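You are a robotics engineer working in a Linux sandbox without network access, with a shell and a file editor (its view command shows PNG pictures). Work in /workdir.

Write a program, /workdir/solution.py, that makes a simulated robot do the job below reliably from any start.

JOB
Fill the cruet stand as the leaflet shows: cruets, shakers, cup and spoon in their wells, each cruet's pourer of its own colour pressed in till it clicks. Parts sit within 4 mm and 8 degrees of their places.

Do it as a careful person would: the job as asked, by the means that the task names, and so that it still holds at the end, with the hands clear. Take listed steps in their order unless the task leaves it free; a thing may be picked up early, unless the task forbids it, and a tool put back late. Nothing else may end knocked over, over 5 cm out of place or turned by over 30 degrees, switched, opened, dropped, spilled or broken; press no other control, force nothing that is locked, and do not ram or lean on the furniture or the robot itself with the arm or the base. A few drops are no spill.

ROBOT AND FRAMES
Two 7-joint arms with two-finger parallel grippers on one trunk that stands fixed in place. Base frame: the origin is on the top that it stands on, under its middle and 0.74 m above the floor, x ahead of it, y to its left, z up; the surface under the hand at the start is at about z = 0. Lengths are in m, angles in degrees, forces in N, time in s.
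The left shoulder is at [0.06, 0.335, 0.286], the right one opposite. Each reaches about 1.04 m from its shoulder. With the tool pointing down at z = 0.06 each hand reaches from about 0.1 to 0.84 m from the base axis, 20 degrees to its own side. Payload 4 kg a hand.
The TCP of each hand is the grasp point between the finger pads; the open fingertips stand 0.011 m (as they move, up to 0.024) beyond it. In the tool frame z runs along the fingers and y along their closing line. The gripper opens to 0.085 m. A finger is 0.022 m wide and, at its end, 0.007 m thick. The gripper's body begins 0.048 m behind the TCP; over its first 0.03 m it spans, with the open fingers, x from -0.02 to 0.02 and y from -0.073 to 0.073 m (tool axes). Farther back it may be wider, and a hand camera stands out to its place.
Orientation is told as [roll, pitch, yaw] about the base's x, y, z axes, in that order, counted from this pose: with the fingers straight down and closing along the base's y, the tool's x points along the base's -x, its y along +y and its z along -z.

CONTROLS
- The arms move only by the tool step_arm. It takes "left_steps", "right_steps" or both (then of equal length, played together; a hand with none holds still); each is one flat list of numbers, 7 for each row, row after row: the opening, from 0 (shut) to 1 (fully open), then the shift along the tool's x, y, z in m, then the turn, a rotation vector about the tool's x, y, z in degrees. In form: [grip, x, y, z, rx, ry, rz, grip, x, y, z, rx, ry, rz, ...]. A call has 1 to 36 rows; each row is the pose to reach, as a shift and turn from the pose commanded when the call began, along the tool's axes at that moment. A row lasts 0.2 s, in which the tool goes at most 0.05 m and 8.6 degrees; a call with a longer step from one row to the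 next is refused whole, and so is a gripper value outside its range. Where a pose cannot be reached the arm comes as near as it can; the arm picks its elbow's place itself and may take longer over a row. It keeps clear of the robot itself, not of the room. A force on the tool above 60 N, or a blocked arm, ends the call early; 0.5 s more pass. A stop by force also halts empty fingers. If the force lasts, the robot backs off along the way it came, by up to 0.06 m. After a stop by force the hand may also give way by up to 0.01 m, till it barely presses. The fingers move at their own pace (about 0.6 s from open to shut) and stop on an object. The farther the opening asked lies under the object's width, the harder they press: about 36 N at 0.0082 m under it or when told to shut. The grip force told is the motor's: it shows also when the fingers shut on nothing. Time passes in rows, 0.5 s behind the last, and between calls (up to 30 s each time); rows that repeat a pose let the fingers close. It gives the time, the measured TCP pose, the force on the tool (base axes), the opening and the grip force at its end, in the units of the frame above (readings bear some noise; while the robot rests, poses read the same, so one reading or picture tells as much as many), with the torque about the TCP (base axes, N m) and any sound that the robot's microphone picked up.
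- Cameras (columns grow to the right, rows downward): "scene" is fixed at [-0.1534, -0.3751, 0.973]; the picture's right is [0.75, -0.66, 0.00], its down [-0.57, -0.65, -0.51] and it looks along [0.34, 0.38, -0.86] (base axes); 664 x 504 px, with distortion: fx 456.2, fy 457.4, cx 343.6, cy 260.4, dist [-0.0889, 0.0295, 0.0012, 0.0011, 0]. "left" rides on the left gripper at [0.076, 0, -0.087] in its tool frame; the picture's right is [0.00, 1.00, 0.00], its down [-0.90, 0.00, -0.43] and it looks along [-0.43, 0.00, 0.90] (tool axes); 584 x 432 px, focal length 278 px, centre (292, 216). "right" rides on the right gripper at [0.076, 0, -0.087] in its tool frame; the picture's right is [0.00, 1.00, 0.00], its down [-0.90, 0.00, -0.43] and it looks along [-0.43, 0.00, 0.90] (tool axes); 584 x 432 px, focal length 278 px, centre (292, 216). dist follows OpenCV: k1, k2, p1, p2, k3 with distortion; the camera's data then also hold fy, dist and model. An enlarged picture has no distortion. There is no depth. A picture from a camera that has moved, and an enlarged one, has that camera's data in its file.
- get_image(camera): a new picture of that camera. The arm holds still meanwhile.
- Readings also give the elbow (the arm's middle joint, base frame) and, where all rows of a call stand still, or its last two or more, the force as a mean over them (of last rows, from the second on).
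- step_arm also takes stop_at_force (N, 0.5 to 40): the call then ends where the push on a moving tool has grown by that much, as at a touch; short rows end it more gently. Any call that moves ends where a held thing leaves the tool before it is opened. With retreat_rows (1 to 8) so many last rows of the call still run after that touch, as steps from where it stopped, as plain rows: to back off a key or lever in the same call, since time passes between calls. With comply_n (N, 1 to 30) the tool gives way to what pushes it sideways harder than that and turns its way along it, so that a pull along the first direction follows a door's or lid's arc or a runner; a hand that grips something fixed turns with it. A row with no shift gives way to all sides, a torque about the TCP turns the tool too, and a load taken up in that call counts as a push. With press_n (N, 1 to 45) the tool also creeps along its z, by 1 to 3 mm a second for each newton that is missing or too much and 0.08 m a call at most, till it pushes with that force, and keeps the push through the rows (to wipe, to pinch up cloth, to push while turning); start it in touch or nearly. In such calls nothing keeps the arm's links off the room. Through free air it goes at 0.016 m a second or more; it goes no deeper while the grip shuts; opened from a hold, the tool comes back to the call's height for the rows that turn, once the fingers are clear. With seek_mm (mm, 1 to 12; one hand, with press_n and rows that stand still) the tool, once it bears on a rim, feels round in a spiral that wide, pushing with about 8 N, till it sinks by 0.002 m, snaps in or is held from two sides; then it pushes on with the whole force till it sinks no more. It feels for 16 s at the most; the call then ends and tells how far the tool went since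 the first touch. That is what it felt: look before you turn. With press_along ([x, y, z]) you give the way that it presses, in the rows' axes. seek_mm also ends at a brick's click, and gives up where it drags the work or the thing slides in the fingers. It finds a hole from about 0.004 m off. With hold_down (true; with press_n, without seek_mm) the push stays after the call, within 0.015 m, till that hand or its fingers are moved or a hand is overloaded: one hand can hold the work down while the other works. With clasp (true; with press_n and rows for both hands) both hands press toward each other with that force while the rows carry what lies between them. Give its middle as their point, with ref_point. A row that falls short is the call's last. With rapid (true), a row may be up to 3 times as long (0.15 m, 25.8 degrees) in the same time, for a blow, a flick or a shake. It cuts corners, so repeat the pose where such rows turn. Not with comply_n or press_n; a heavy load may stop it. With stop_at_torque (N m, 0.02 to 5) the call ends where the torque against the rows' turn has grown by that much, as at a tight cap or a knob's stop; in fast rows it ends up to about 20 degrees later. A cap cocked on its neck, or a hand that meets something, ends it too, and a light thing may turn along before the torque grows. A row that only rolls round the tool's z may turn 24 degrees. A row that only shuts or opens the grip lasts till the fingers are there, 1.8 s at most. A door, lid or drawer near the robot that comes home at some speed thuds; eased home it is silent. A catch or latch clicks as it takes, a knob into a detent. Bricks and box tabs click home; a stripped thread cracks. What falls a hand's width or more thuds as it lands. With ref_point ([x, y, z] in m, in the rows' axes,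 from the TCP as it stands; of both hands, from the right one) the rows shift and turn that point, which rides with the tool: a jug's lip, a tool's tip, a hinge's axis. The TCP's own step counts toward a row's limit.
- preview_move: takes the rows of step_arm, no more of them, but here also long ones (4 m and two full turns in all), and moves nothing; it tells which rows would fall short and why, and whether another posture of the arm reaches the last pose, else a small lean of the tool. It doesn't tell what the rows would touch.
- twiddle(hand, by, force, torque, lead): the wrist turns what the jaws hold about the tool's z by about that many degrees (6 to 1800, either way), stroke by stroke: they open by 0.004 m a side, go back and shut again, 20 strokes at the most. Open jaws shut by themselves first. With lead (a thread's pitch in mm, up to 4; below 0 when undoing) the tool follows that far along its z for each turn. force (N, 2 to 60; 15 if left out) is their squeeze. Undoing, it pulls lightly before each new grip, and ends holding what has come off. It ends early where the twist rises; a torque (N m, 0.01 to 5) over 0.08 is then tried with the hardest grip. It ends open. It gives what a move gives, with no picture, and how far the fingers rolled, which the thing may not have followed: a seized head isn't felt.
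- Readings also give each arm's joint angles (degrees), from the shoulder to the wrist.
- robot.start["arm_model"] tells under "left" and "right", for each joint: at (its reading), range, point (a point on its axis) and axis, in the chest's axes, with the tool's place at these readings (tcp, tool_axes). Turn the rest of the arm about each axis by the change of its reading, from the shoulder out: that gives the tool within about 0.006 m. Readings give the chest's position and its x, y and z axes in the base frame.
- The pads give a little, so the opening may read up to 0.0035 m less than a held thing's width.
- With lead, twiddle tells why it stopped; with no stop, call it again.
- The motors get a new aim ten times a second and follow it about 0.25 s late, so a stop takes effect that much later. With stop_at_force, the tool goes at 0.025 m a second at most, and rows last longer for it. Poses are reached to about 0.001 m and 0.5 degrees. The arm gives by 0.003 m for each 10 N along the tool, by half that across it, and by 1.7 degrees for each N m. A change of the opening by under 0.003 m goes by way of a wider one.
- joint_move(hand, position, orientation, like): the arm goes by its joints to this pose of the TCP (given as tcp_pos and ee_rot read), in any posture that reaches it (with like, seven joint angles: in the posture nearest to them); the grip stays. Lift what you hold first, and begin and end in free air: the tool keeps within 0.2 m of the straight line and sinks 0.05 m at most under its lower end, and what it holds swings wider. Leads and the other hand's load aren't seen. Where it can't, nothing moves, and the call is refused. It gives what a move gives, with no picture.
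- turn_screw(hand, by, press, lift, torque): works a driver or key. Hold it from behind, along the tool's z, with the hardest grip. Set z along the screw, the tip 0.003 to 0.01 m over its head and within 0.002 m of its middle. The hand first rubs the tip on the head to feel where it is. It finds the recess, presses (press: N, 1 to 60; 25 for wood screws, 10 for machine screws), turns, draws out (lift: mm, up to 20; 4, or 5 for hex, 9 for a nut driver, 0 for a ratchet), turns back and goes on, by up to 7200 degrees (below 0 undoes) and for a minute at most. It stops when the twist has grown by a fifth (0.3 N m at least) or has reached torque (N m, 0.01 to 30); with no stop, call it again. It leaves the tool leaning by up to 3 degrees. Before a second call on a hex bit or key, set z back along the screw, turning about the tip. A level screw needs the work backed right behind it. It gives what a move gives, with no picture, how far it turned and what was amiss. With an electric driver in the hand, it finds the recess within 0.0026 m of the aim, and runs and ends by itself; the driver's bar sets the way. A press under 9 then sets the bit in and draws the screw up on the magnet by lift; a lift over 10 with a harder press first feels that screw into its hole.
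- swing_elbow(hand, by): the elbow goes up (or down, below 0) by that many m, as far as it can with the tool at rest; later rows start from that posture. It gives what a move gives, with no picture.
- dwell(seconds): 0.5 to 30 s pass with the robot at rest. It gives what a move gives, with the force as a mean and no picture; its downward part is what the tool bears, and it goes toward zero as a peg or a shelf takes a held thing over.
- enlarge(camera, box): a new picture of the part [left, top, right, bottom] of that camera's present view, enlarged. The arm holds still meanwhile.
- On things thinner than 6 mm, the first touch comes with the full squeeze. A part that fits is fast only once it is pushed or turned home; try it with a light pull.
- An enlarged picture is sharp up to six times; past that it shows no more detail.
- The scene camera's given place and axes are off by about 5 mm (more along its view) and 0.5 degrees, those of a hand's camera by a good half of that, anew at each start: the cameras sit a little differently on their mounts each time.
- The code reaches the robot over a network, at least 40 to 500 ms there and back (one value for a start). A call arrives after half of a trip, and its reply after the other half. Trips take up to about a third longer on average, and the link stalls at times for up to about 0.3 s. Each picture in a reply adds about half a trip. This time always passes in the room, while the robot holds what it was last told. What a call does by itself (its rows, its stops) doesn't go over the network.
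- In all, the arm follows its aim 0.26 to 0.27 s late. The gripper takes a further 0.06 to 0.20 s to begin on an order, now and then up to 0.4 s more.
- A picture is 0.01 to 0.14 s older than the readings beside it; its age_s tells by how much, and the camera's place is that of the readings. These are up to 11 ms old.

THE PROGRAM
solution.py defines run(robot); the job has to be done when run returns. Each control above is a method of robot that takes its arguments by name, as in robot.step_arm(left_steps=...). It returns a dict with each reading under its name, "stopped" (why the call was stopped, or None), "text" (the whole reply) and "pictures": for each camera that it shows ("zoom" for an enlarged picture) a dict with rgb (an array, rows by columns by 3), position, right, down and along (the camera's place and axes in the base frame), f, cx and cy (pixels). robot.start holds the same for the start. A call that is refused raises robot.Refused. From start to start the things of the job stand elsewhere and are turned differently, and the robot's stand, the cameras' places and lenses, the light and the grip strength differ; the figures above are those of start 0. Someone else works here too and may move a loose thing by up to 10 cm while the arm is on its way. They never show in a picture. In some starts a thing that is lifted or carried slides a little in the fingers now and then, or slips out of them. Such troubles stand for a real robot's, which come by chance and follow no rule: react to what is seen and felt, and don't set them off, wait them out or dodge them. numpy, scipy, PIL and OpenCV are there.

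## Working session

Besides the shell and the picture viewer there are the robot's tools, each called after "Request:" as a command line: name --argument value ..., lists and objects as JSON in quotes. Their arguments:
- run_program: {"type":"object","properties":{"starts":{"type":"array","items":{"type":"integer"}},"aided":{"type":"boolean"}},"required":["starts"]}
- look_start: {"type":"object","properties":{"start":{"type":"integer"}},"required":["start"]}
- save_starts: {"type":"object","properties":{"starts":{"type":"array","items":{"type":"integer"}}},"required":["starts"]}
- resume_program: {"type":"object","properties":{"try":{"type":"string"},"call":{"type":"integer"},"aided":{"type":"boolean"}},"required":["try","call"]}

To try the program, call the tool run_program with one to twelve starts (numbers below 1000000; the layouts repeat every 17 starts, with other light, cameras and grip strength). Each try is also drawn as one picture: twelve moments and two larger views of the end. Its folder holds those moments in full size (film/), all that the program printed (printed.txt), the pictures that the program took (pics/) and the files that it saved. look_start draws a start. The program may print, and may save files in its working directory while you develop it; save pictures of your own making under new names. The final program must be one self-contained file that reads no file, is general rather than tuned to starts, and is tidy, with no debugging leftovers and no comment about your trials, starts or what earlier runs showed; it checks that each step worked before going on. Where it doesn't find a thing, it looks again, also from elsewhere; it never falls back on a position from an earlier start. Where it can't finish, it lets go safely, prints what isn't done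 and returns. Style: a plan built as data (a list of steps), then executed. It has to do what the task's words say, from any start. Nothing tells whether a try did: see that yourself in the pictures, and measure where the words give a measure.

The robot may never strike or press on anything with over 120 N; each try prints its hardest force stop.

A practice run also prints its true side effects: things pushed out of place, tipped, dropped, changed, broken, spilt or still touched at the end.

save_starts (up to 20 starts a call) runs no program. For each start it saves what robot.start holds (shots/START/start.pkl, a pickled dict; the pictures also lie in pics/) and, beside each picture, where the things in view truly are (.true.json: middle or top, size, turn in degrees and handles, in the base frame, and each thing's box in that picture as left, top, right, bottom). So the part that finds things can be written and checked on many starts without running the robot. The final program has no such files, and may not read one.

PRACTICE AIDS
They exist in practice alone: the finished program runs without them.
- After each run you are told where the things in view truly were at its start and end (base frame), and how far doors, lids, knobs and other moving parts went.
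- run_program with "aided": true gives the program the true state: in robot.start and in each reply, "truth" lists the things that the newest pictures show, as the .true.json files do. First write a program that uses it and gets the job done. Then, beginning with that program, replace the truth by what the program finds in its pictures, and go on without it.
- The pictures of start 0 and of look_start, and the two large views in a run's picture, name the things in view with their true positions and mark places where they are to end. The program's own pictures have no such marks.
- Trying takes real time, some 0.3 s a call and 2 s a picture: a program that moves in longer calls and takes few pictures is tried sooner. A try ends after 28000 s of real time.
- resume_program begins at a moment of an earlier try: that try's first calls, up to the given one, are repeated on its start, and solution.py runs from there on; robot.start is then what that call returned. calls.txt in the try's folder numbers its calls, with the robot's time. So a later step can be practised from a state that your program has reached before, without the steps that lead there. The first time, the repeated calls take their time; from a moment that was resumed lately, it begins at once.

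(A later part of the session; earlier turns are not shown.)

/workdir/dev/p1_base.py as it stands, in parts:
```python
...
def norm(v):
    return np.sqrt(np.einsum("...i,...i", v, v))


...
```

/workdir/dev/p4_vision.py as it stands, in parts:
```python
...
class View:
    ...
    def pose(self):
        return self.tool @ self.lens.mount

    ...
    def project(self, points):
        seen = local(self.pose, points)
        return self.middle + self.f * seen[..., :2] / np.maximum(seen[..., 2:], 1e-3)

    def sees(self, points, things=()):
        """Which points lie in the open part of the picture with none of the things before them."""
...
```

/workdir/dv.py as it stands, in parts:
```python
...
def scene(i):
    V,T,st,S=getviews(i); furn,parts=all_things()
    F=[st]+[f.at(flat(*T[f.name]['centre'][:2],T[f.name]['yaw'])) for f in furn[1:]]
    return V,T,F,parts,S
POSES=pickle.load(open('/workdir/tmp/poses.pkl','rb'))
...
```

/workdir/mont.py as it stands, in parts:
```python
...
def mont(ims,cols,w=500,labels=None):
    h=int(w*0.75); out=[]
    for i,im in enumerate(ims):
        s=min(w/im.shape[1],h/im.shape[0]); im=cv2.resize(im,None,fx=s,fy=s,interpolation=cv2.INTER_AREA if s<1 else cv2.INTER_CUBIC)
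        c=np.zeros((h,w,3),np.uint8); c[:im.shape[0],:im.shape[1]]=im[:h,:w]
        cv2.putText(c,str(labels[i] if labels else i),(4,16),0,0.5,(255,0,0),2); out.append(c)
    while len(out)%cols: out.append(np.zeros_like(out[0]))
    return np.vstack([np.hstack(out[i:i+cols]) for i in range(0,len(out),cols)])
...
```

```bash
cd /workdir && cat dev/p6_move.py dev/p7_plan.py
```

```text
# ---------------------------------------------------------------- moving

class Mishap(Exception):
    """Something went otherwise than planned; the step may be tried again."""


class Dropped(Mishap):
    """What was held has left the fingers."""


class Room:
    """What is known of the walls and of the things on the table."""

    def __init__(self):
        self.things = {}
        self.bounds = np.array([[0.0, -0.435], [0.68, 0.8]])
        self.unseen_height = 0.27

    def without(self, *names):
        return [thing for name, thing in self.things.items() if name not in names]

    def gaps(self, points, things, most=0.07):
        walls = np.minimum(points[..., 1] - self.bounds[0, 1], self.bounds[1, 0] - points[..., 0])
        return np.minimum(clearance(points, things, most), walls)

    def around(self, place, reach):
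        return np.clip(place[:2] + np.array([[-reach], [reach]]), self.bounds[0] + 5 * MM, self.bounds[1] - 5 * MM)

    def hand_gaps(self, tools, spheres, things):
        """For each tool pose, the least clearance of these spheres of the tool's frame."""
        points = carry(tools, spheres[:, :3])
        return (np.minimum(self.gaps(points, things), points[..., 2] - self.unseen_height) - spheres[:, 3]).min(-1)


def capsule_gaps(points, capsules):
    """Distance from points (..., n, 3) to the nearest of some capsules (..., k, 7)."""
    starts, spans = capsules[..., :3], capsules[..., 3:6] - capsules[..., :3]
    lengths = np.sum(spans ** 2, -1)[..., None, :]
    along = points @ np.swapaxes(spans, -1, -2) - np.sum(starts * spans, -1)[..., None, :]
    squares = (norm(points)[..., None] ** 2 - 2 * points @ np.swapaxes(starts, -1, -2) + norm(starts)[..., None, :] ** 2)
    shares = np.clip(along / lengths, 0, 1)
    return (np.sqrt(np.abs(squares - shares * (2 * along - shares * lengths))) - capsules[..., None, :, 6]).min(-1)


class Arm:
    """One arm with its gripper and camera: what it can reach, and its moves."""
    BULK_BEADS = beads(BULK)
    WAY_MARGIN = 18 * MM

    def __init__(self, robot, hand, readings, room):
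        self.robot, self.hand, self.readings, self.room = robot, hand, readings, room
        self.kinematics = Kinematics(robot.start, hand)
        self.lens = Lens(robot.start["pictures"][hand], self.tool)
        self.random = np.random.default_rng(0)
        self.opening, self.load, self.partner = FULL_OPENING, None, None
        self.parking, self.parked_body = None, None

    def reading(self, name):
        return np.array(self.readings[f"{self.hand}_{name}"], float)

    @property
    def tool(self):
        spin = Rotation.from_euler("xyz", self.reading("ee_rot"), degrees=True).as_matrix()
        return frame(self.reading("tcp_pos"), spin @ DOWN)

    @property
    def posture(self):
        return self.reading("joint angles")

    @property
    def width(self):
        return float(np.clip(self.reading("width"), 0, FULL_OPENING))

    @property
    def held(self):
        """The load, which is kept in the tool's frame, where it now is."""
        return self.load.at(self.tool @ self.load.pose)

    def body(self, q=None):
        tool = self.tool if q is None else self.kinematics.forward(q)[2]
        return np.vstack([self.kinematics.capsules(self.posture if q is None else q), placed(tool, BULK)])

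    def spheres(self):
        """The hand and its load."""
        hand = hand_beads(self.width)
        return hand if self.load is None else np.vstack([hand, np.pad(self.load.skin, ((0, 0), (0, 1)))])

    def link_gaps(self, joints, tools, things, partner_body):
        """For each skeleton, the room that the arm has to spare against the things, the walls and the robot."""
        links = (joints[:, 1:4, None] + np.diff(joints, axis=1)[:, 1:, None] * np.linspace(0, 1, 8)[:, None]).reshape(-1, 24, 3)
        radii = np.repeat(Kinematics.LINK_RADII[1:], 8)
        margins = np.repeat([20 * MM, 20 * MM, 6 * MM], 8)
        room = (self.room.gaps(links, things, 0.12) - radii - margins)[:, 2:].min(1)
        points, radii = np.hstack([links, carry(tools, self.BULK_BEADS[:, :3])]), np.append(radii, self.BULK_BEADS[:, 3])
        own = np.concatenate([joints[:, :2], joints[:, 1:3], np.full((len(joints), 2, 1), 0.056)], -1)
        robot = np.minimum((capsule_gaps(points, np.vstack([TRUNK, partner_body])) - radii).min(1),
                           (capsule_gaps(points[:, 15:], own) - radii[15:]).min(1))
        return np.minimum(room, robot - 25 * MM)

    def posture_for(self, tools, things, near=None):
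        """The cost and the best posture in which to begin a short way through these tool poses, or None."""
        kinematics = self.kinematics
        if not kinematics.may_reach(np.array(tools)).all():
            return None
        first = q = kinematics.postures(tools[0])
        costs = np.abs(q - (self.posture if near is None else near)).max(1, initial=0) / 70
        for i, tool in enumerate(tools):
            if not len(q):
                return None
            q, before = kinematics.follow(q, tool, 2) if i else q, q
            joints, poses = kinematics.skeleton(q)
            slack, gaps = kinematics.slack(q), self.link_gaps(joints, poses, things, self.partner.parked_body)
            costs = costs + (np.maximum(22 - slack, 0) / 8 + np.maximum(0.035 - gaps, 0) / 0.02
                             + 4 * (0.71 - joints[:, 2, 2])) / len(tools)
            turning = apart(tools[i - 1], tool)[1] if i else 0
            good = (slack > 4) & (gaps > 0) & (np.abs(q - before).max(1) < 30 + turning)
            first, q, costs = first[good], q[good], costs[good]
        return (costs.min(), first[costs.argmin()]) if len(q) else None

    def route(self, goal):
        """Postures from here to the goal such that the joints may go straight from each to the next."""
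        kinematics, things, start = self.kinematics, self.room.without(), self.posture
        spheres, partner = self.spheres(), self.partner.body()

        def spare(q):
            joints, tools = kinematics.skeleton(q)
            return np.stack([self.room.hand_gaps(tools, spheres, things) - self.WAY_MARGIN,
                             self.link_gaps(joints, tools, things, partner)], 1)

        def raised(q, height):
            for _ in range(3):
                tool = kinematics.forward(q)[2]
                q = kinematics.follow(q, shifted(tool, EZ * np.clip(height - tool[2, 3], 0, 0.12)))
            return q

        ends = np.minimum(spare(np.array([start, goal])), 0) - 2 * MM
        for attempt in range(250):
            height = (0, 0.16, 0.21, 0.26, 0.31, 0.37)[attempt] if attempt < 6 else self.random.uniform(0.2, 0.42)
            way = [start, raised(start, height), raised(goal, height), goal]
            if attempt >= 6:
                middle = (way[1] + way[2]) / 2 + self.random.normal(0, min(10 + attempt / 3, 45), 7)
                way.insert(2, raised(middle, height))
            if kinematics.slack(np.array(way[1:-1])).min() < 3:
                continue
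            way = [way[0]] + [b for a, b in zip(way, way[1:]) if np.abs(b - a).max() > 1e-3]
            steps = np.vstack([np.linspace(a, b, int(np.abs(b - a).max() / 2.5) + 2) for a, b in zip(way, way[1:])] or [start])
            gone = np.append(0, np.cumsum(np.abs(np.diff(steps, axis=0)).max(1)))[:, None]
            least = np.minimum(np.minimum(ends[0] + 0.3 * MM * gone, ends[1] + 0.3 * MM * (gone[-1] - gone)), 0)
            if all((spare(steps[i::4]) > least[i::4]).all() for i in range(min(4, len(steps)))):
                return way
        raise Mishap(f"no clear way for the {self.hand} arm")

    def order(self, control, **arguments):
        try:
            reply = getattr(self.robot, control)(**arguments)
        except self.robot.Refused as refusal:
            raise Mishap(f"{control} was refused: {refusal}") from None
        self.readings.update(reply)
        if self.load is not None and self.width < 3 * MM:
            self.room.things[self.load.name], self.load = self.held, None
            raise Dropped("it slipped out of the fingers")
        return reply

    def travel(self, tool, posture):
        """Go to a tool pose in free air by the joints."""
        way = self.route(posture)
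        stops = [q for a, b in zip(way, way[1:]) for q in np.linspace(a, b, int(np.abs(b - a).max() / 45) + 2)[1:]]
        for q, pose in zip(stops, [self.kinematics.forward(q)[2] for q in stops[:-1]] + [tool]):
            angles = Rotation.from_matrix(pose[:3, :3] @ DOWN).as_euler("xyz", degrees=True)
            reply = self.order("joint_move", hand=self.hand, position=pose[:3, 3].tolist(),
                               orientation=angles.tolist(), like=q.tolist())
            if reply["stopped"]:
                self.order("dwell", seconds=0.6)
                raise Mishap(f"the {self.hand} arm stopped on its way: {reply['stopped']}")
        self.order("dwell", seconds=0.5)

    def rows(self, rows, **options):
        rows = np.column_stack([np.full(len(rows), self.opening / FULL_OPENING), rows])
        return self.order("step_arm", **{f"{self.hand}_steps": rows.ravel().tolist()}, **options)

    def move(self, tool, pace=0.02, **options):
        """Go straight to a nearby tool pose."""
        step = inverse(self.tool) @ tool
        row = np.append(step[:3, 3], np.degrees(to_vector(step[:3, :3])))
        count = int(min(max(norm(row[:3]) / pace, norm(row[3:]) / 7), 32)) + 1
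        return self.rows(np.minimum(np.arange(1, count + 3) / count, 1)[:, None] * row, **options)

    def arrive(self, tool):
        """Go straight to a nearby tool pose in free air, closely."""
        for _ in range(3):
            distance, turning = apart(self.tool, tool)
            if distance < 0.35 * MM and turning < 0.25:
                return
            self.move(tool)
        if apart(self.tool, tool)[0] > 3 * MM:
            raise Mishap(f"the {self.hand} arm falls short")

    def set_opening(self, width):
        self.opening = min(width, FULL_OPENING)
        if abs(self.opening - self.width) > 2 * MM:
            self.rows(np.zeros((1, 6)))
            self.order("dwell", seconds=0.5)

    def park(self):
        if apart(self.tool, self.parking[0])[0] > 0.02:
            self.travel(*self.parking)

    def picture(self, of=None, spare=1.35):
        """A view through the hand's camera; enlarged round some points, if they are given."""
        body = np.vstack([TRUNK, self.partner.body(), self.kinematics.capsules(self.posture)[:3],
                          placed(self.tool, np.vstack([finger_capsules(self.width), PALM]))])
        if of is None:
            return View(self.robot.get_image(camera=self.hand)["pictures"][self.hand], self.lens, self.tool, body)
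        pixels = self.lens.pixels(self.tool, of)
        size = self.lens.size * np.clip(spare * np.max(np.ptp(pixels, axis=0) / self.lens.size), 0.25, 1)
        corner = np.clip((pixels.min(0) + pixels.max(0) - size) / 2, 0, self.lens.size - size)
        box = np.rint(np.append(corner, corner + size)).astype(int).tolist()
        return View(self.robot.enlarge(camera=self.hand, box=box)["pictures"]["zoom"], self.lens, self.tool, body)


# ---------------------------------------------------------------- choosing grasps and viewpoints

# Where a shape may be held, in mm and degrees: the height on its axis, its width there, how far the
# fingertips go past that point, the slants of the tool from the axis, and a cost.
HOLDS = {
    CRUET: [(112, 26.2, 9, (0, 15), 0), (113, 26.2, 7, (30, 45), 0.5), (62, 44, 11, (45, 60, 75, 90), 0.5)],
    POURER: [(22, 26.8, 6.5, (0, 15), 0), (21, 26.8, 5, (30, 60), 0.3), (20, 26.8, 3, (45,), 0.6),
             (22, 26.8, 6, (75, 90), 0.3), (46, 7.6, 6, (0, 30, 60, 90), 6), (20, 26.8, 4, (120, 150), 1)],
    SHAKER: [(54, 35, 12, (0, 15), 0), (50, 35, 8, (30, 60, 75, 90), 0.2), (50, 35, 6, (45,), 0.3), (20, 35, 7, (135,), 1)],
    CUP: [(52, 57.6, 14, (0, 15), 0), (51, 57.6, 11, (30, 45, 60, 75, 90), 0.3), (18, 50, 10, (135,), 1)],
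    SPOON: [(68, 14, 3, (45, 60), 0), (72, 14, 4, (75, 90), 0), (58, 14, 2, (37,), 0.5),
            (110.5, 45, 6, (15, 22, 30), 1), (110.5, 45, 8, (45, 60, 90), 1)],
}
FINGER_ROOM, RELEASE_ROOM = 12 * MM, 9 * MM
BACK_OFF, LIFT = 50 * MM, 45 * MM
ROLLS = frame(0 * EX, turn(EZ, np.arange(0, 360, 15)))
Grasp = collections.namedtuple("Grasp", "tool width cost")
Pick = collections.namedtuple("Pick", "cost arm grasp posture")
Place = collections.namedtuple("Place", "cost goal posture")


def grasps(shape):
    """Tool poses in a part's frame; a round part's may be rolled about its axis."""
    for height, width, bite, slants, cost in HOLDS[shape]:
        for slant, flip, roll in itertools.product(slants, (0, 180), (-90, 90) if shape is SPOON else (0,)):
            tool = frame(EZ * height * MM, turn(EZ, roll) @ turn(EY, slant) @ DOWN @ turn(EZ, flip))
            yield Grasp(tool @ frame(EZ * (bite * MM - fingertip(width * MM))), width * MM, cost)


def backed(tool, distance=BACK_OFF):
    return tool @ frame(-EZ * distance)


def rolled(shape, pose):
    """The poses in which a part looks the same, but for a label."""
    return pose[None] if shape is SPOON else pose @ ROLLS


class Planner:
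    """Chooses how a part is taken and put, by the room that hand and arm have."""

    def __init__(self, room, arms):
        self.room, self.arms = room, arms

    def hand_costs(self, tools, sweeps):
        """The cost of each tool pose, by its slant and by the tightest of some (poses, spheres, things)."""
        costs = (angle(tools[:, :3, 2], -EZ) / 50) ** 2
        gaps = np.where(costs < 3.4, 1.0, -1.0)
        for poses, spheres, things in sweeps:
            if (alive := gaps > 1.5 * MM).any():
                gaps[alive] = np.minimum(gaps[alive], self.room.hand_gaps(poses[alive], spheres, things))
        return np.where(gaps > 1.5 * MM, costs + (np.maximum(7 * MM - gaps, 0) / (3 * MM)) ** 2, np.inf)

    def pick_costs(self, part, grasp):
        """The grasp at every roll that the part allows, and what each costs."""
        up = part.pose[2, :3]
        rolls = rolled(part.shape, flat(0, 0, 0 if part.shape is SPOON else np.degrees(np.arctan2(up[1], up[0]))))
        tools, others = part.pose @ rolls @ grasp.tool, self.room.without(part.name)
        shut, spread = hand_beads(grasp.width), hand_beads(grasp.width + FINGER_ROOM)
        costs = self.hand_costs(tools, [(tools, shut, others)] + [(backed(tools, d), spread, others) for d in (0, 0.025, BACK_OFF)]
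                                + [(shifted(tools, EZ * rise), shut, others) for rise in (LIFT / 2, LIFT)])
        lever = norm(tools[:, :2, 3] - part.centre[:2])
        return rolls @ grasp.tool, costs + (lever / (25 * MM)) ** 2 * (part.shape is CRUET)

    def place_costs(self, part, grasp, goal, mates):
        """The goal at every roll that the part allows, and what it costs to put the part there in this grasp."""
        goals = rolled(part.shape, goal)
        tools = goals @ grasp.tool
        others = self.room.without(part.name, *(set(mates) - {"stand"}))
        strangers = self.room.without(part.name, *mates)
        column = np.vstack([part.at(goal).skin + EZ * rise for rise in (3 * MM, LIFT / 2, LIFT)])
        if clearance(column, strangers).min() < 2 * MM:
            return goals, np.full(len(goals), np.inf)
        shut, spread = hand_beads(grasp.width), hand_beads(grasp.width + RELEASE_ROOM)
        return goals, self.hand_costs(tools, [(backed(tools, d), spread, others) for d in (0, 0.025, BACK_OFF)]
                                      + [(shifted(tools, EZ * rise), shut, others) for rise in (0, LIFT / 2, LIFT)])

    @staticmethod
    def cheapest(costs, solve, count=4):
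        """Of the first few workable choices by these costs, the cheapest in all: (cost, index, posture)."""
        solved = ((costs[i] + found[0], i, found[1]) for i in np.argsort(costs)[:np.isfinite(costs).sum()] if (found := solve(i)))
        return min(itertools.islice(solved, count), key=lambda entry: entry[0], default=None)

    def pick(self, arm, part, grasp, tools, costs):
        others = self.room.without(part.name)

        def solve(i):
            tool = part.pose @ tools[i]
            return arm.posture_for([backed(tool), tool, shifted(tool, EZ * LIFT)], others)

        best = self.cheapest(costs, solve)
        return best and Pick(best[0], arm, grasp._replace(tool=tools[best[1]]), best[2])

    def place(self, arm, part, grasp, goals, costs, near=None):
        others = self.room.without(part.name)

        def solve(i):
            tool = goals[i] @ grasp.tool
            return arm.posture_for([shifted(tool, EZ * LIFT), tool, backed(tool)], others, near)

        best = self.cheapest(costs, solve)
        return best and Place(best[0], goals[best[1]], best[2])

    def transfer(self, part, goal, mates, picks=None, shunned=()):
        """The best pick after which the part can be put at the goal, or None; picks remembers work done."""
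        picks, choices = {} if picks is None else picks, []
        for number, grasp in enumerate(grasps(part.shape)):
            if number not in picks:
                picks[number] = self.pick_costs(part, grasp)
            if np.isfinite(picks[number][1]).any():
                places = self.place_costs(part, grasp, goal, mates)
                choices += [(grasp.cost + picks[number][1].min() + places[1].min(), number, grasp, places, arm)
                            for arm in self.arms]
        best = None
        for least, number, grasp, places, arm in sorted(choices, key=lambda choice: choice[0]):
            if least + 2.5 > (best.cost if best else 1e9):
                break
            if (number, arm) not in picks:
                tools, costs = picks[number]
                costs = costs + [4 * sum(a is arm and apart(part.pose @ tool, b) < (0.01, 0) and
                                         apart(part.pose @ tool, b)[1] < 20 for a, b in shunned) for tool in tools]
                picks[number, arm] = self.pick(arm, part, grasp, tools, costs)
            if (pick := picks[number, arm]) and (place := self.place(arm, part, grasp, *places, pick.posture)):
                if not best or grasp.cost + pick.cost + place.cost < best.cost:
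                    best = pick._replace(cost=grasp.cost + pick.cost + place.cost)
        return best

    def rests(self, part, count=5):
        """Poses in which the part may be set down at a free spot, the upright ones first."""
        others, stand = self.room.without(part.name), self.room.things["stand"]
        spots = grid(np.arange(0.14, 0.56, 0.02), np.arange(-0.36, 0.5, 0.02), [0])
        foot = ring(8) * (70 * MM if part.shape is SPOON else 30 * MM)
        floors = ground(spots[:, None] + np.vstack([foot, foot / 2]), others)
        spots[:, 2] = floors[:, 0]
        spare = self.room.gaps(spots + EZ * 0.09, others) + clearance(spots + EZ * 0.09, [
            thing for thing in others if not isinstance(thing.shape, Blocks)] + [stand])
        crowd = clearance(spots[:, None] + EZ * 25 * MM + foot, [
            thing for thing in others if thing.shape not in (BOARD, DRYING_BOARD)]).min(1)
        costs = norm((spots[:, :2] - [0.38, np.clip(part.centre[1], -0.25, 0.25)]) * [1.5, 1]) - 4 * spare
        costs[(np.ptp(floors, axis=1) > 0) | (floors[:, 0] > 15 * MM) | (crowd < 20 * MM)] = np.inf
        chosen = []
        while len(chosen) < count and np.isfinite(costs).any():
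            chosen.append(spots[costs.argmin()])
            costs[norm(spots - chosen[-1]) < 0.11] = np.inf
        if part.shape is SPOON:
            groups = [leaning((82.2,), 30)]
        else:
            groups = [np.eye(3)[None], leaning((84.5 if part.shape is CUP else 90,), 45)]
        for spins, spot in itertools.product(groups, chosen):
            for spin in spins:
                guess = part.at(frame(spot, spin) @ frame(-part.shape.centre))
                yield shifted(guess.pose, EZ * (spot[2] - guess.skin[:, 2].min()))


ATTITUDES = np.vstack([(turn(EZ, side) @ turn(EY, lean) @ turn(EZ, -side)) @ turn(EZ, np.arange(0, 360, 30)) @ DOWN
                       for lean, side in [(0, 0)] + list(itertools.product((14, 28), range(0, 360, 45)))])
SIGHT = unit([-0.24, 0, 1])


def viewpoint(arm, target, points, distance, earlier, wish=None):
    """A tool pose and posture from which the camera shows the points well, unlike the earlier views, or None."""
    sights = ATTITUDES @ SIGHT
    eyes = target - distance * sights
    tools = frame(eyes - ATTITUDES @ arm.lens.mount[:3, 3], ATTITUDES)
    things = arm.room.without()
    hiders = [thing for thing in things if thing.distance(target[None])[0] > 3 * MM]
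    probes = points[:, None] + (eyes[:, None] - points)[:, :, None] * np.linspace(0.06, 0.6, 10)[:, None]
    hidden = ((clearance(probes, hiders, MM) < 0) | (capsule_gaps(probes, arm.body()[:1]) < 0)).any(2).mean(1)
    costs = (norm(tools[:, :3, 3] - arm.tool[:3, 3]) / 0.25 + 5 * hidden + (np.abs(angle(sights, -EZ) - 28) / 20) ** 2
             + angle(ATTITUDES[:, :, 0], arm.tool[:3, 0]) / 70 + angle(ATTITUDES[:, :, 2], -EZ) / 40)
    for view in earlier:
        costs += (np.maximum(42 - angle(sights, target - view.pose[:3, 3]), 0) / 10) ** 2
    costs += wish(tools, sights) if wish else 0
    costs[arm.room.hand_gaps(tools, arm.spheres(), things) < 25 * MM] = np.inf
    best = Planner.cheapest(costs, lambda i: arm.posture_for([tools[i]], things))
    return best and (tools[best[1]], best[2])
```

```bash
cd /workdir && cat dv.py t23.py par.sh data.py mont.py; cat t18.py
```

```text
"""dev helpers"""
import sys,glob,pickle,time
for f in sorted(glob.glob('/workdir/dev/p[0-9]_*.py')): exec(compile(open(f).read(),f,'exec'))
from data import load
from mont import mont
np.set_printoptions(precision=2,suppress=True,linewidth=160)
NAMES={'cup':'steel mixing cup','spoon':'steel tablespoon','stand':'cruet stand'}
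def mkviews(L,S):
    K={h:Kinematics(S,h) for h in HANDS}; lens={}; V=[]
    for P in L:
        h=P['hand']; tool=frame(*P['tcp'])
        if h not in lens: lens[h]=Lens(P,tool)
        o=other(h)
        body=np.vstack([TRUNK,placed(tool,np.vstack([finger_capsules(P['width']),PALM])),K[h].capsules(P['q'][h])[:3],K[o].capsules(P['q'][o]),placed(K[o].forward(P['q'][o])[2],np.vstack([finger_capsules(0.085),PALM,CAMERA_BODY]))])
        v=View(P,lens[h],tool,body); v.tag=P['tag']; v.hand=h; v.raw=P['rgb']; V.append(v)
    return V,lens
def draw(v,things,z=2,mask=False,crop=None,others=()):
    im=cv2.resize(np.ascontiguousarray(v.raw[...,::-1]),None,fx=z,fy=z,interpolation=cv2.INTER_CUBIC)
    if mask:
        m=cv2.resize(v.open,None,fx=z,fy=z,interpolation=cv2.INTER_NEAREST)==0; im[m]=im[m]*0.7+np.array([70,20,0])
    for t in things:
        if t.pose is None: continue
        for p in v.outline(t,[o for o in others if o.name!=t.name and o.pose is not None])[1]: cv2.circle(im,tuple(np.round(((p+0.5)*z-0.5)*16).astype(int)),18,(255,0,0) if 'stand' not in t.name else (255,255,0),-1,cv2.LINE_AA,4)
    if crop is not None:
        c=(v.project(crop.centre[None])[0]+0.5)*z; r=crop.shape.reach*1.15*v.f/local(v.pose,crop.centre)[2]*z
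        im=cv2.getRectSubPix(im,(int(r*2.66),int(r*2)),(float(c[0]),float(c[1])))
    return im
def getviews(i):
    L,T,S=load(i); V,lens=mkviews(L,S); sp,c=pickle.load(open('/workdir/tmp/calib.pkl','rb'))[i]
    for h in lens: lens[h].mount,lens[h].stretch=c[h]
    for v in V: v.mask()
    st=all_things()[0][0].at(sp); P=carry(sp,grid(np.linspace(-130,130,40),[-70,-12,-8,72],[38.5])*MM)
    for h in lens: lens[h].balance(np.median(np.vstack([colour(sample(v.rgb,v.project(P))[v.sees(P)]) for v in V if v.hand==h and v.tag in('survey','stand')]),0))
    return V,T,st,S
def truthpose(t,length,sign=1):
    yaw,tilt=t['yaw'],t['tilt']
    R=turn(EZ,yaw)@turn(EX,tilt*sign) if tilt else turn(EZ,yaw)
    return frame(np.array(t['centre'])-R[:,2]*length/2,R)
PARTS={'oil cruet':(CRUET,'green'),'balsamic cruet':(CRUET,'purple'),'lemon cruet':(CRUET,'yellow'),'syrup cruet':(CRUET,'orange'),
 'green pourer':(POURER,'green'),'purple pourer':(POURER,'purple'),'yellow pourer':(POURER,'yellow'),'orange pourer':(POURER,'orange'),
 'salt shaker':(SHAKER,'white'),'pepper shaker':(SHAKER,'black'),'cup':(CUP,'steel'),'spoon':(SPOON,'steel')}
def edgescore(t,views,others=()):
    s=[]
    for v in views:
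        pl,px,n,den=v.outline(t,others)
        if len(pl): m,c=v.edge_near(px,n,np.full(len(px),2.0)); s.append(c*np.exp(-(m/1.0)**2))
    return np.concatenate(s).mean() if s else 0
def scene(i):
    V,T,st,S=getviews(i); furn,parts=all_things()
    F=[st]+[f.at(flat(*T[f.name]['centre'][:2],T[f.name]['yaw'])) for f in furn[1:]]
    return V,T,F,parts,S
POSES=pickle.load(open('/workdir/tmp/poses.pkl','rb'))
def perr(part,pose,tp):
    a,b=part.at(pose),part.at(tp)
    return norm(a.centre-b.centre)*1e3, angle(pose[:3,2],tp[:3,2]), (angle(pose[:3,1],tp[:3,1]) if part.shape is SPOON else 0)
class Fake:
    class Refused(Exception): pass
    def __init__(s,S): s.start=S
def world(i):
    L,T,S=load(i); furn,parts=all_things(); sp=pickle.load(open('/workdir/tmp/calib.pkl','rb'))[i][0]
    room=Room(); room.unseen_height=0
    for t in [furn[0].at(sp)]+[f.at(flat(*T[f.name]['centre'][:2],T[f.name]['yaw'])) for f in furn[1:]]+[p.at(POSES[i][p.name]) for p in parts]: room.things[t.name]=t
    wall=[-.554,-.704,-.452,-.602,-.554,-.554,-.554,-.656,-.755,-.605,-.554,-.653,-.653,-.656,-.503,-.455,-.653][i]
    room.bounds=np.array([[0,wall],[room.things['leaflet'].skin[:,0].max(),wall+1.21]])
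    R=dict(S); arms=[Arm(Fake(S),h,R,room) for h in HANDS]; arms[0].partner,arms[1].partner=arms[1],arms[0]
    for a in arms: a.parked_body=a.body()
    for a,p in zip(arms,((0.36,0.48,0.42),(0.36,-0.33,0.42))):
        tool=frame(p,turn(EZ,180)@DOWN); a.parking=tool,a.posture_for([tool],[])[1]; a.parked_body=a.body(a.parking[1]); setq(a,a.parking[1])
    return room,arms,parts
def setq(a,q):
    t=a.kinematics.forward(q)[2]; a.readings[a.hand+'_joint angles']=q; a.readings[a.hand+'_tcp_pos']=t[:3,3]; a.readings[a.hand+'_ee_rot']=Rotation.from_matrix(t[:3,:3]@DOWN).as_euler('xyz',degrees=True)
from dv import *
lay=[int(a) for a in sys.argv[1:]] or range(17)
def seat(room,n):
    st=room.things['stand'].pose
    if n in WELLS: return st@flat(WELLS[n][0]*MM,WELLS[n][1]*MM,0,14*MM),['stand']
    if n=='spoon': return st@flat(SLOT[0]*MM,SLOT[1]*MM,0,14*MM),['stand']
    c=[k for k,v in CRUETS.items() if n.startswith(v)][0]
    return room.things[c].pose@frame(EZ*0.104),[c]
def desc(p): return '%s%.0f/%.0f c%.1f'%(p.arm.hand[0],angle(p.grasp.tool[:3,2],-EZ),p.grasp.width*1e3,p.cost)
for i in lay:
    room,arms,parts=world(i); pl=Planner(room,arms); out=[]; t0=time.time()
    for p in parts:
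        part=room.things[p.name]; goal,mates=seat(room,p.name); picks={}; t1=time.time()
        b=pl.transfer(part,goal,mates,picks)
        s=p.name[:3]+('_' if part.pose[2,2]<0.9 else '')+' '
        if b: s+=desc(b)
        else:
            s+='**NO(%s)'%('pick ok' if any(v for k,v in picks.items() if isinstance(k,tuple)) else 'no pick tried')
            for k,rest in enumerate(pl.rests(part)):
                b=pl.transfer(part,rest,[],picks)
                if b:
                    room.things[p.name]=part.at(rest); b2=pl.transfer(part.at(rest),goal,mates); room.things[p.name]=part
                    if b2: s+=' via#%d '%k+desc(b)+' > '+desc(b2); break
            else: s+=' **FAIL'
        if time.time()-t1>4: s+=' (%.0fs)'%(time.time()-t1)
        out.append(s); room.things[p.name]=part.at(goal)
    print(i,'%.0fs'%(time.time()-t0),' | '.join(out),flush=True)
#!/bin/bash
export OMP_NUM_THREADS=1 OPENBLAS_NUM_THREADS=1
python $1 0 1 2 3 4 5 6 7 > tmp/o1.txt 2>&1 &
python $1 8 9 10 11 12 13 14 15 16 > tmp/o2.txt 2>&1
wait; cat tmp/o1.txt tmp/o2.txt
import glob,pickle
DS=sorted(glob.glob('/workdir/runs/00[789]_start*'),key=lambda d:int(d.split('start')[1])%17)
def load(i): return pickle.load(open(DS[i]+'/log.pkl','rb')),pickle.load(open(DS[i]+'/truth.pkl','rb')),pickle.load(open(f'/workdir/shots/{i}/start.pkl','rb'))
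import sys,cv2,numpy as np
def mont(ims,cols,w=500,labels=None):
    h=int(w*0.75); out=[]
    for i,im in enumerate(ims):
        s=min(w/im.shape[1],h/im.shape[0]); im=cv2.resize(im,None,fx=s,fy=s,interpolation=cv2.INTER_AREA if s<1 else cv2.INTER_CUBIC)
        c=np.zeros((h,w,3),np.uint8); c[:im.shape[0],:im.shape[1]]=im[:h,:w]
        cv2.putText(c,str(labels[i] if labels else i),(4,16),0,0.5,(255,0,0),2); out.append(c)
    while len(out)%cols: out.append(np.zeros_like(out[0]))
    return np.vstack([np.hstack(out[i:i+cols]) for i in range(0,len(out),cols)])
if __name__=='__main__':
    out,cols,w=sys.argv[1],int(sys.argv[2]),int(sys.argv[3]); fs=sys.argv[4:]
    cv2.imwrite(out,mont([cv2.imread(f) for f in fs],cols,w,[f.split('/')[-1][:-4] for f in fs]))
from dv import *
lay=[int(a) for a in sys.argv[1:]] or range(17)
for i in lay:
    V,T,F,parts,S=scene(i); sv=[v for v in V if v.tag in('survey',)]
    out=[]; t0=time.time(); ends=table_ends(sv)
    G={g.name:g for g in find_parts(parts,sv,F,np.array([[0.02,ends[0]+0.01],[0.72,ends[1]-0.01]]))}
    for p in parts:
        if p.name not in G: out.append(p.name+' MISSING'); continue
        g=G[p.name]; others=F+[o for o in G.values() if o is not g]
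        s=merit(g,showing(sv,g),others); tp=POSES[i][p.name]; e=perr(p,g.pose,tp)
        bad=e[0]>3 or e[1]>6 or e[2]>12
        out.append(('%s %.2f'%(p.name[:3],s))+(' **%.0fmm %.0f° %.0f° (true tilt %.0f sup %.2f)'%(*e,angle(tp[:3,2],EZ),merit(p.at(tp),showing(sv,p.at(tp)),others)) if bad else ''))
    print(i,'%.0fs'%(time.time()-t0),'ends %.3f %.3f w %.3f'%(*ends,ends[1]-ends[0]),' | '.join(out),flush=True)
```

```bash
cd /workdir && time ./par.sh t23.py
```

```text
0 6s oil l0/26 c2.4 | bal l15/26 c2.2 | lem l15/26 c3.4 | syr r0/26 c2.9 | gre l30/27 c3.6 | pur r0/27 c2.5 | yel l15/27 c2.5 | ora r0/27 c2.2 | sal r15/35 c2.9 | pep r0/35 c3.0 | cup l15/58 c3.5 | spo_ l30/45 c11.2
1 5s oil l15/26 c2.8 | bal_ l45/44 c7.9 | lem_ r60/44 c7.5 | syr l0/26 c2.1 | gre r0/27 c2.6 | pur r30/27 c4.0 | yel_ **NO(no pick tried) **FAIL | ora r0/27 c2.6 | sal l15/35 c2.2 | pep l0/35 c2.0 | cup l15/58 c3.8 | spo_ **NO(pick ok) via#0 r90/14 c4.7 > r90/45 c14.0
2 5s oil l0/26 c2.1 | bal r0/26 c2.6 | lem l0/26 c1.6 | syr l0/26 c1.9 | gre_ **NO(no pick tried) **FAIL | pur l15/27 c2.3 | yel r15/27 c3.8 | ora l0/27 c2.0 | sal l0/35 c2.7 | pep_ **NO(no pick tried) via#6 l135/35 c12.8 > r75/35 c11.4 | cup l15/58 c2.4 | spo_ **NO(no pick tried) **FAIL
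3 4s oil l30/26 c3.9 | bal l0/26 c2.2 | lem l0/26 c2.6 | syr r0/26 c2.8 | gre l30/27 c5.2 | pur r15/27 c2.8 | yel_ r90/8 c16.4 | ora l0/27 c2.3 | sal l0/35 c2.1 | pep l0/35 c1.7 | cup_ r75/58 c8.9 | spo_ **NO(no pick tried) **FAIL
4 7s oil l15/26 c3.5 | bal_ **NO(no pick tried) **FAIL | lem l15/26 c2.6 | syr r0/26 c3.0 | gre_ r90/27 c14.1 | pur l15/27 c2.2 | yel l0/27 c4.0 | ora l15/27 c2.4 | sal_ **NO(no pick tried) via#5 l90/35 c3.4 > l45/35 c5.3 | pep l0/35 c2.2 | cup r0/58 c2.5 | spo_ **NO(pick ok) via#1 r90/14 c4.6 > r45/14 c10.4
5 5s oil l30/26 c4.1 | bal l0/26 c2.6 | lem l0/26 c1.8 | syr l15/26 c2.4 | gre l0/27 c2.1 | pur r15/27 c2.3 | yel r0/27 c2.0 | ora l0/27 c2.3 | sal l0/35 c2.3 | pep_ l45/35 c8.3 | cup r0/58 c2.2 | spo_ l22/45 c8.4
6 5s oil_ l45/44 c6.3 | bal_ **NO(pick ok) via#5 l90/44 c3.7 > l60/44 c7.0 | lem l15/26 c4.7 | syr l0/26 c2.9 | gre r15/27 c2.0 | pur_ l90/8 c16.8 | yel l15/27 c4.4 | ora l15/27 c3.4 | sal_ l30/35 c9.9 | pep r15/35 c2.7 | cup r0/58 c2.3 | spo_ **NO(pick ok) via#0 l75/14 c7.6 > l60/14 c6.8
7 9s oil l0/26 c2.9 | bal_ **NO(no pick tried) via#1 l90/44 c9.3 > l0/26 c1.9 | lem r15/26 c3.6 | syr l15/26 c2.2 | gre l0/27 c2.0 | pur l15/27 c1.8 | yel r0/27 c1.8 | ora r0/27 c2.2 | sal_ r45/35 c3.7 | pep_ r30/35 c8.6 | cup r15/58 c3.1 | spo_ **NO(pick ok) via#11 r75/14 c7.9 > l30/45 c7.1 (4s)
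8 7s oil r15/26 c2.7 | bal l15/26 c1.9 | lem l15/26 c4.0 | syr l0/26 c2.5 | gre r0/27 c2.5 | pur l15/27 c2.8 | yel l30/27 c4.0 | ora r30/27 c3.4 | sal l30/35 c3.5 | pep l15/35 c4.9 | cup r15/58 c2.9 | spo_ r60/45 c7.3
9 8s oil l15/26 c3.0 | bal l0/26 c2.5 | lem r0/26 c2.5 | syr l0/26 c1.4 | gre r15/27 c4.5 | pur_ r60/27 c7.0 | yel **NO(no pick tried) **FAIL | ora_ r90/27 c8.5 | sal r15/35 c3.3 | pep_ l75/35 c9.7 | cup r15/58 c2.3 | spo_ r30/45 c6.9
10 39s oil l0/26 c1.7 | bal l0/26 c2.2 | lem l0/26 c1.8 | syr **NO(pick ok) **FAIL (34s) | gre r0/27 c1.7 | pur r0/27 c2.6 | yel r30/27 c3.9 | ora r15/27 c3.1 | sal l0/35 c3.9 | pep l30/35 c7.7 | cup l30/58 c4.5 | spo_ r30/45 c11.0
11 8s oil r0/26 c2.1 | bal r0/26 c2.6 | lem_ l45/44 c6.5 | syr l15/26 c2.1 | gre r0/27 c4.5 | pur r0/27 c1.8 | yel l15/27 c4.3 | ora l0/27 c4.7 | sal_ **NO(no pick tried) via#5 l135/35 c10.1 > l45/35 c6.0 | pep l0/35 c2.6 | cup r15/58 c1.8 | spo_ **NO(no pick tried) **FAIL
12 10s oil_ **NO(no pick tried) via#0 l90/44 c9.2 > l0/26 c2.3 | bal r0/26 c3.9 | lem **NO(no pick tried) **FAIL (5s) | syr r0/26 c2.2 | gre r15/27 c3.5 | pur l0/27 c1.9 | yel l0/27 c2.4 | ora r15/27 c2.7 | sal l30/35 c3.7 | pep l30/35 c3.4 | cup r0/58 c2.5 | spo_ **NO(no pick tried) **FAIL
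13 5s oil r15/26 c3.6 | bal r15/26 c4.0 | lem_ **NO(pick ok) via#1 l90/44 c10.4 > l15/26 c2.6 | syr l0/26 c2.8 | gre r15/27 c3.6 | pur r0/27 c2.3 | yel r0/27 c2.2 | ora r15/27 c3.1 | sal l0/35 c2.4 | pep l0/35 c2.5 | cup l0/58 c3.9 | spo_ **NO(no pick tried) **FAIL
14 5s oil l0/26 c2.2 | bal l0/26 c2.6 | lem_ l60/44 c7.2 | syr l15/26 c1.8 | gre l0/27 c2.8 | pur r0/27 c2.4 | yel r15/27 c2.3 | ora r0/27 c1.8 | sal_ **NO(no pick tried) via#5 l135/35 c9.4 > l45/35 c7.0 | pep l0/35 c2.6 | cup r30/58 c5.6 | spo_ **NO(no pick tried) **FAIL
15 5s oil l0/26 c2.4 | bal l15/26 c2.7 | lem l30/26 c4.5 | syr l15/26 c2.9 | gre r0/27 c2.5 | pur r15/27 c2.3 | yel l30/27 c3.9 | ora l15/27 c3.7 | sal l15/35 c3.0 | pep l0/35 c3.4 | cup r0/58 c2.0 | spo_ l45/14 c7.9
16 8s oil r15/26 c2.5 | bal l30/26 c4.0 | lem_ l45/44 c6.6 | syr r15/26 c1.6 | gre_ **NO(no pick tried) **FAIL | pur_ l90/27 c9.8 | yel l15/27 c2.6 | ora l0/27 c2.2 | sal l15/35 c3.4 | pep_ l45/35 c6.9 | cup r30/58 c3.7 | spo_ **NO(pick ok) via#0 r75/14 c3.7 > l45/45 c7.7
real	1m35.711s
user	2m21.065s
sys	0m0.396s
```

```bash
cd /workdir && ls shots shots/0 shots/0/pics start0 start0/pics; ls runs | head -60; cat dev/phys1_body.py
```

```text
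shots:
0
1
10
11
12
13
14
15
16
2
3
4
5
6
7
8
9

shots/0:
pics
start.pkl

shots/0/pics:
000_left.json
000_left.png
000_left.true.json
000_right.json
000_right.png
000_right.true.json
000_scene.json
000_scene.png
000_scene.true.json

start0:
pics

start0/pics:
000_left.json
000_left.png
000_right.json
000_right.png
000_scene.json
000_scene.png
002_start1
003_start4
004_start4
005_start14
006_start14
007_start19
007_start24
008_start17
008_start18
008_start20
008_start21
008_start22
008_start23
008_start25
008_start26
009_start27
009_start28
009_start29
009_start30
009_start31
009_start32
009_start33
010_start0
011_start0
def run(robot):
    b=Bot(robot); K={h:Kin(robot.start,h) for h in ('left','right')}
    T={t['name']:t for t in robot.start['truth']}
    def down(yaw): return rpy2R([0,0,yaw])
    def info(h,r,tag=''): print('   ',tag,'p',r[h+'_tcp_pos'],'F',r[h+'_ft_force'],'M',r[h+'_torque'],'w',r[h+'_width'],r[h+'_grasp_force'],r['stopped'],{k:r[k] for k in r if 'sound' in k or 'heard' in k})
    cmd={}
    def rel(h,d,n=1,hold=1,**kw):
        R=b.pose(h)[1]; d=R.T@np.array(d,float); rows=[]
        for i in list(range(1,n+1))+[n]*hold: rows+=[b.grip[h],*(d*i/n),0,0,0]
        r=b.upd(robot.step_arm(**{h+'_steps':[float(x) for x in rows]},**kw)); info(h,r,'rel'); return r
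    def truth(h,n):
        P=b.pic(h,tag='t '+n); T.update({t['name']:t for t in P['truth']}); print('  truth',T[n])
    go(b,K,'left',[0.4,0.15,0.4],down(180)); truth('left','cruet stand'); 
    go(b,K,'right',[0.4,-0.3,0.4],down(180)); truth('right','green pourer')
    S=T['cruet stand']; Rs=rot([0,0,np.radians(S['yaw'])]); sc=np.array(S['centre'])*[1,1,0]
    well=lambda x,y: sc+Rs@np.array([x,y,0])/1e3
    def side(h,tag,dz):
        o='right' if h=='left' else 'left'; s=1 if h=='left' else -1
        go(b,K,h,[0.36,0.12*s,0.36],down(180)); b.upd(robot.dwell(seconds=0.5))
        b.pic(h,tag='hand '+tag); b.pic(h,[146,150,438,366],tag='handz '+tag)
        p,R=view_pose([0.36,0.12*s,0.36-dz],0.26,-90*s,172)
        if go(b,K,o,p,R):
            b.upd(robot.dwell(seconds=0.5)); k=110 if 'cruet' in tag else 60
            P=b.pic(o,[292-k,216-k*0.74,292+k,216+k*0.74],tag='side '+tag); P['holder']=b.pose(h); print([t for t in P['truth'] if t['name']==tag])
        go(b,K,o,[0.4,-0.33*s,0.4],down(180))
    def pick(h,n,z,w0,w,yaw=180):
        c=np.array(T[n]['centre']); b.setgrip(h,w0/85)
        go(b,K,h,[c[0],c[1],z+0.16],down(yaw)); truth(h,n); c=np.array(T[n]['centre'])
        b.move(h,[c[0],c[1],z+0.03],down(yaw)); b.move(h,[c[0],c[1],z],down(yaw),stop_at_force=10)
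        b.setgrip(h,max(0,w/85)); r=b.upd(robot.dwell(seconds=0.5)); info(h,r,'gripped')
        b.move(h,[c[0],c[1],z+0.18],down(yaw)); r=b.upd(robot.dwell(seconds=0.5)); info(h,r,'lifted')
    def release(h,w):
        b.setgrip(h,w/85); rel(h,[0,0,0.12],4)
    for n,x,off in (('oil cruet',-100.5,0),('balsamic cruet',-33.5,0.0025)):
        pick('left',n,T[n]['foot_top_z'][1]+0.006,55,0)
        if off==0: side('left',n,0.06)
        p=well(x,42)+[off,0,0]
        go(b,K,'left',p+[0,0,0.3],down(180)); b.move('left',p+[0,0,0.172],down(180))
        r=rel('left',[0,0,-0.05],10,0,stop_at_force=6); print(r['text'][:600])
        if off:
            r=rel('left',[0,0,0],1,3,press_n=8,seek_mm=5); print(r['text'][:900])
            r=rel('left',[0,0,-0.05],10,0,stop_at_force=6)
        release('left',55); truth('left',n)
    go(b,K,'left',[0.4,0.35,0.4],down(180))
    n='green pourer'; pick('right',n,0.017+0.0225,50,0); side('right',n,0.012)
    c=np.array(T['oil cruet']['centre']); top=T['oil cruet']['foot_top_z'][1]
    go(b,K,'right',[c[0],c[1],0.3],down(180)); b.move('right',[c[0],c[1],top+0.045],down(180))
    b.pic('right',[146,150,438,366],tag='above')
    for i in range(22):
        r=rel('right',[0,0,-0.0015],1,2)
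        if 'click' in r['text'].lower(): print(r['text'])
        if r['right_ft_force'][2]>40: break
    b.pic('right',[146,150,438,366],tag='in')
    release('right',50); truth('right',n)
    n='steel mixing cup'; pick('right',n,0.056+0.002,85,40,yaw=-100); side('right',n,0.03)
    p=well(-94,-36); go(b,K,'right',p+[0,0,0.3],down(90)); b.move('right',p+[0,0,0.11],down(90))
    rel('right',[0,0,-0.06],10,0,stop_at_force=6); release('right',80); truth('right',n)
    go(b,K,'right',[0.4,-0.35,0.4],down(180))
    n='salt shaker'; pick('left',n,0.081-0.005,55,0,yaw=90); side('left',n,0.03)
    p=well(36,-30); go(b,K,'left',p+[0,0,0.3],down(90)); b.move('left',p+[0,0,0.115],down(90))
    rel('left',[0,0,-0.06],10,0,stop_at_force=6); release('left',55); truth('left',n)
    b.save()
```

```bash
cd /workdir && cat > t24.py <<'EOF'
from dv import *
cases=[(1,'yellow pourer'),(2,'green pourer'),(2,'spoon'),(3,'spoon'),(4,'balsamic cruet'),(9,'yellow pourer'),(10,'stand'),(11,'spoon'),(12,'spoon'),(13,'spoon'),(14,'spoon'),(16,'green pourer')]
ims=[];labs=[]
for i,n in cases:
    V,T,F,parts,S=scene(i)
    t=F[0] if n=='stand' else [p for p in parts if p.name==n][0].at(POSES[i][n])
    vs=[v for v in V if v.tag in('survey',) and v.sees(t.centre[None])[0]]
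    v=min(vs,key=lambda v:norm((v.pose[:3,3]-t.centre)[:2]))
    c=v.project(t.centre[None])[0]
    im=cv2.getRectSubPix(np.ascontiguousarray(v.raw[...,::-1]),(200,150),(float(c[0]),float(c[1])))
    ims.append(im);labs.append('%d %s %s'%(i,n,np.round(t.centre*1e3)))
cv2.imwrite('tmp/m.png',mont(ims,4,460,labs))
EOF
python t24.py
```

```text
(no output)
```

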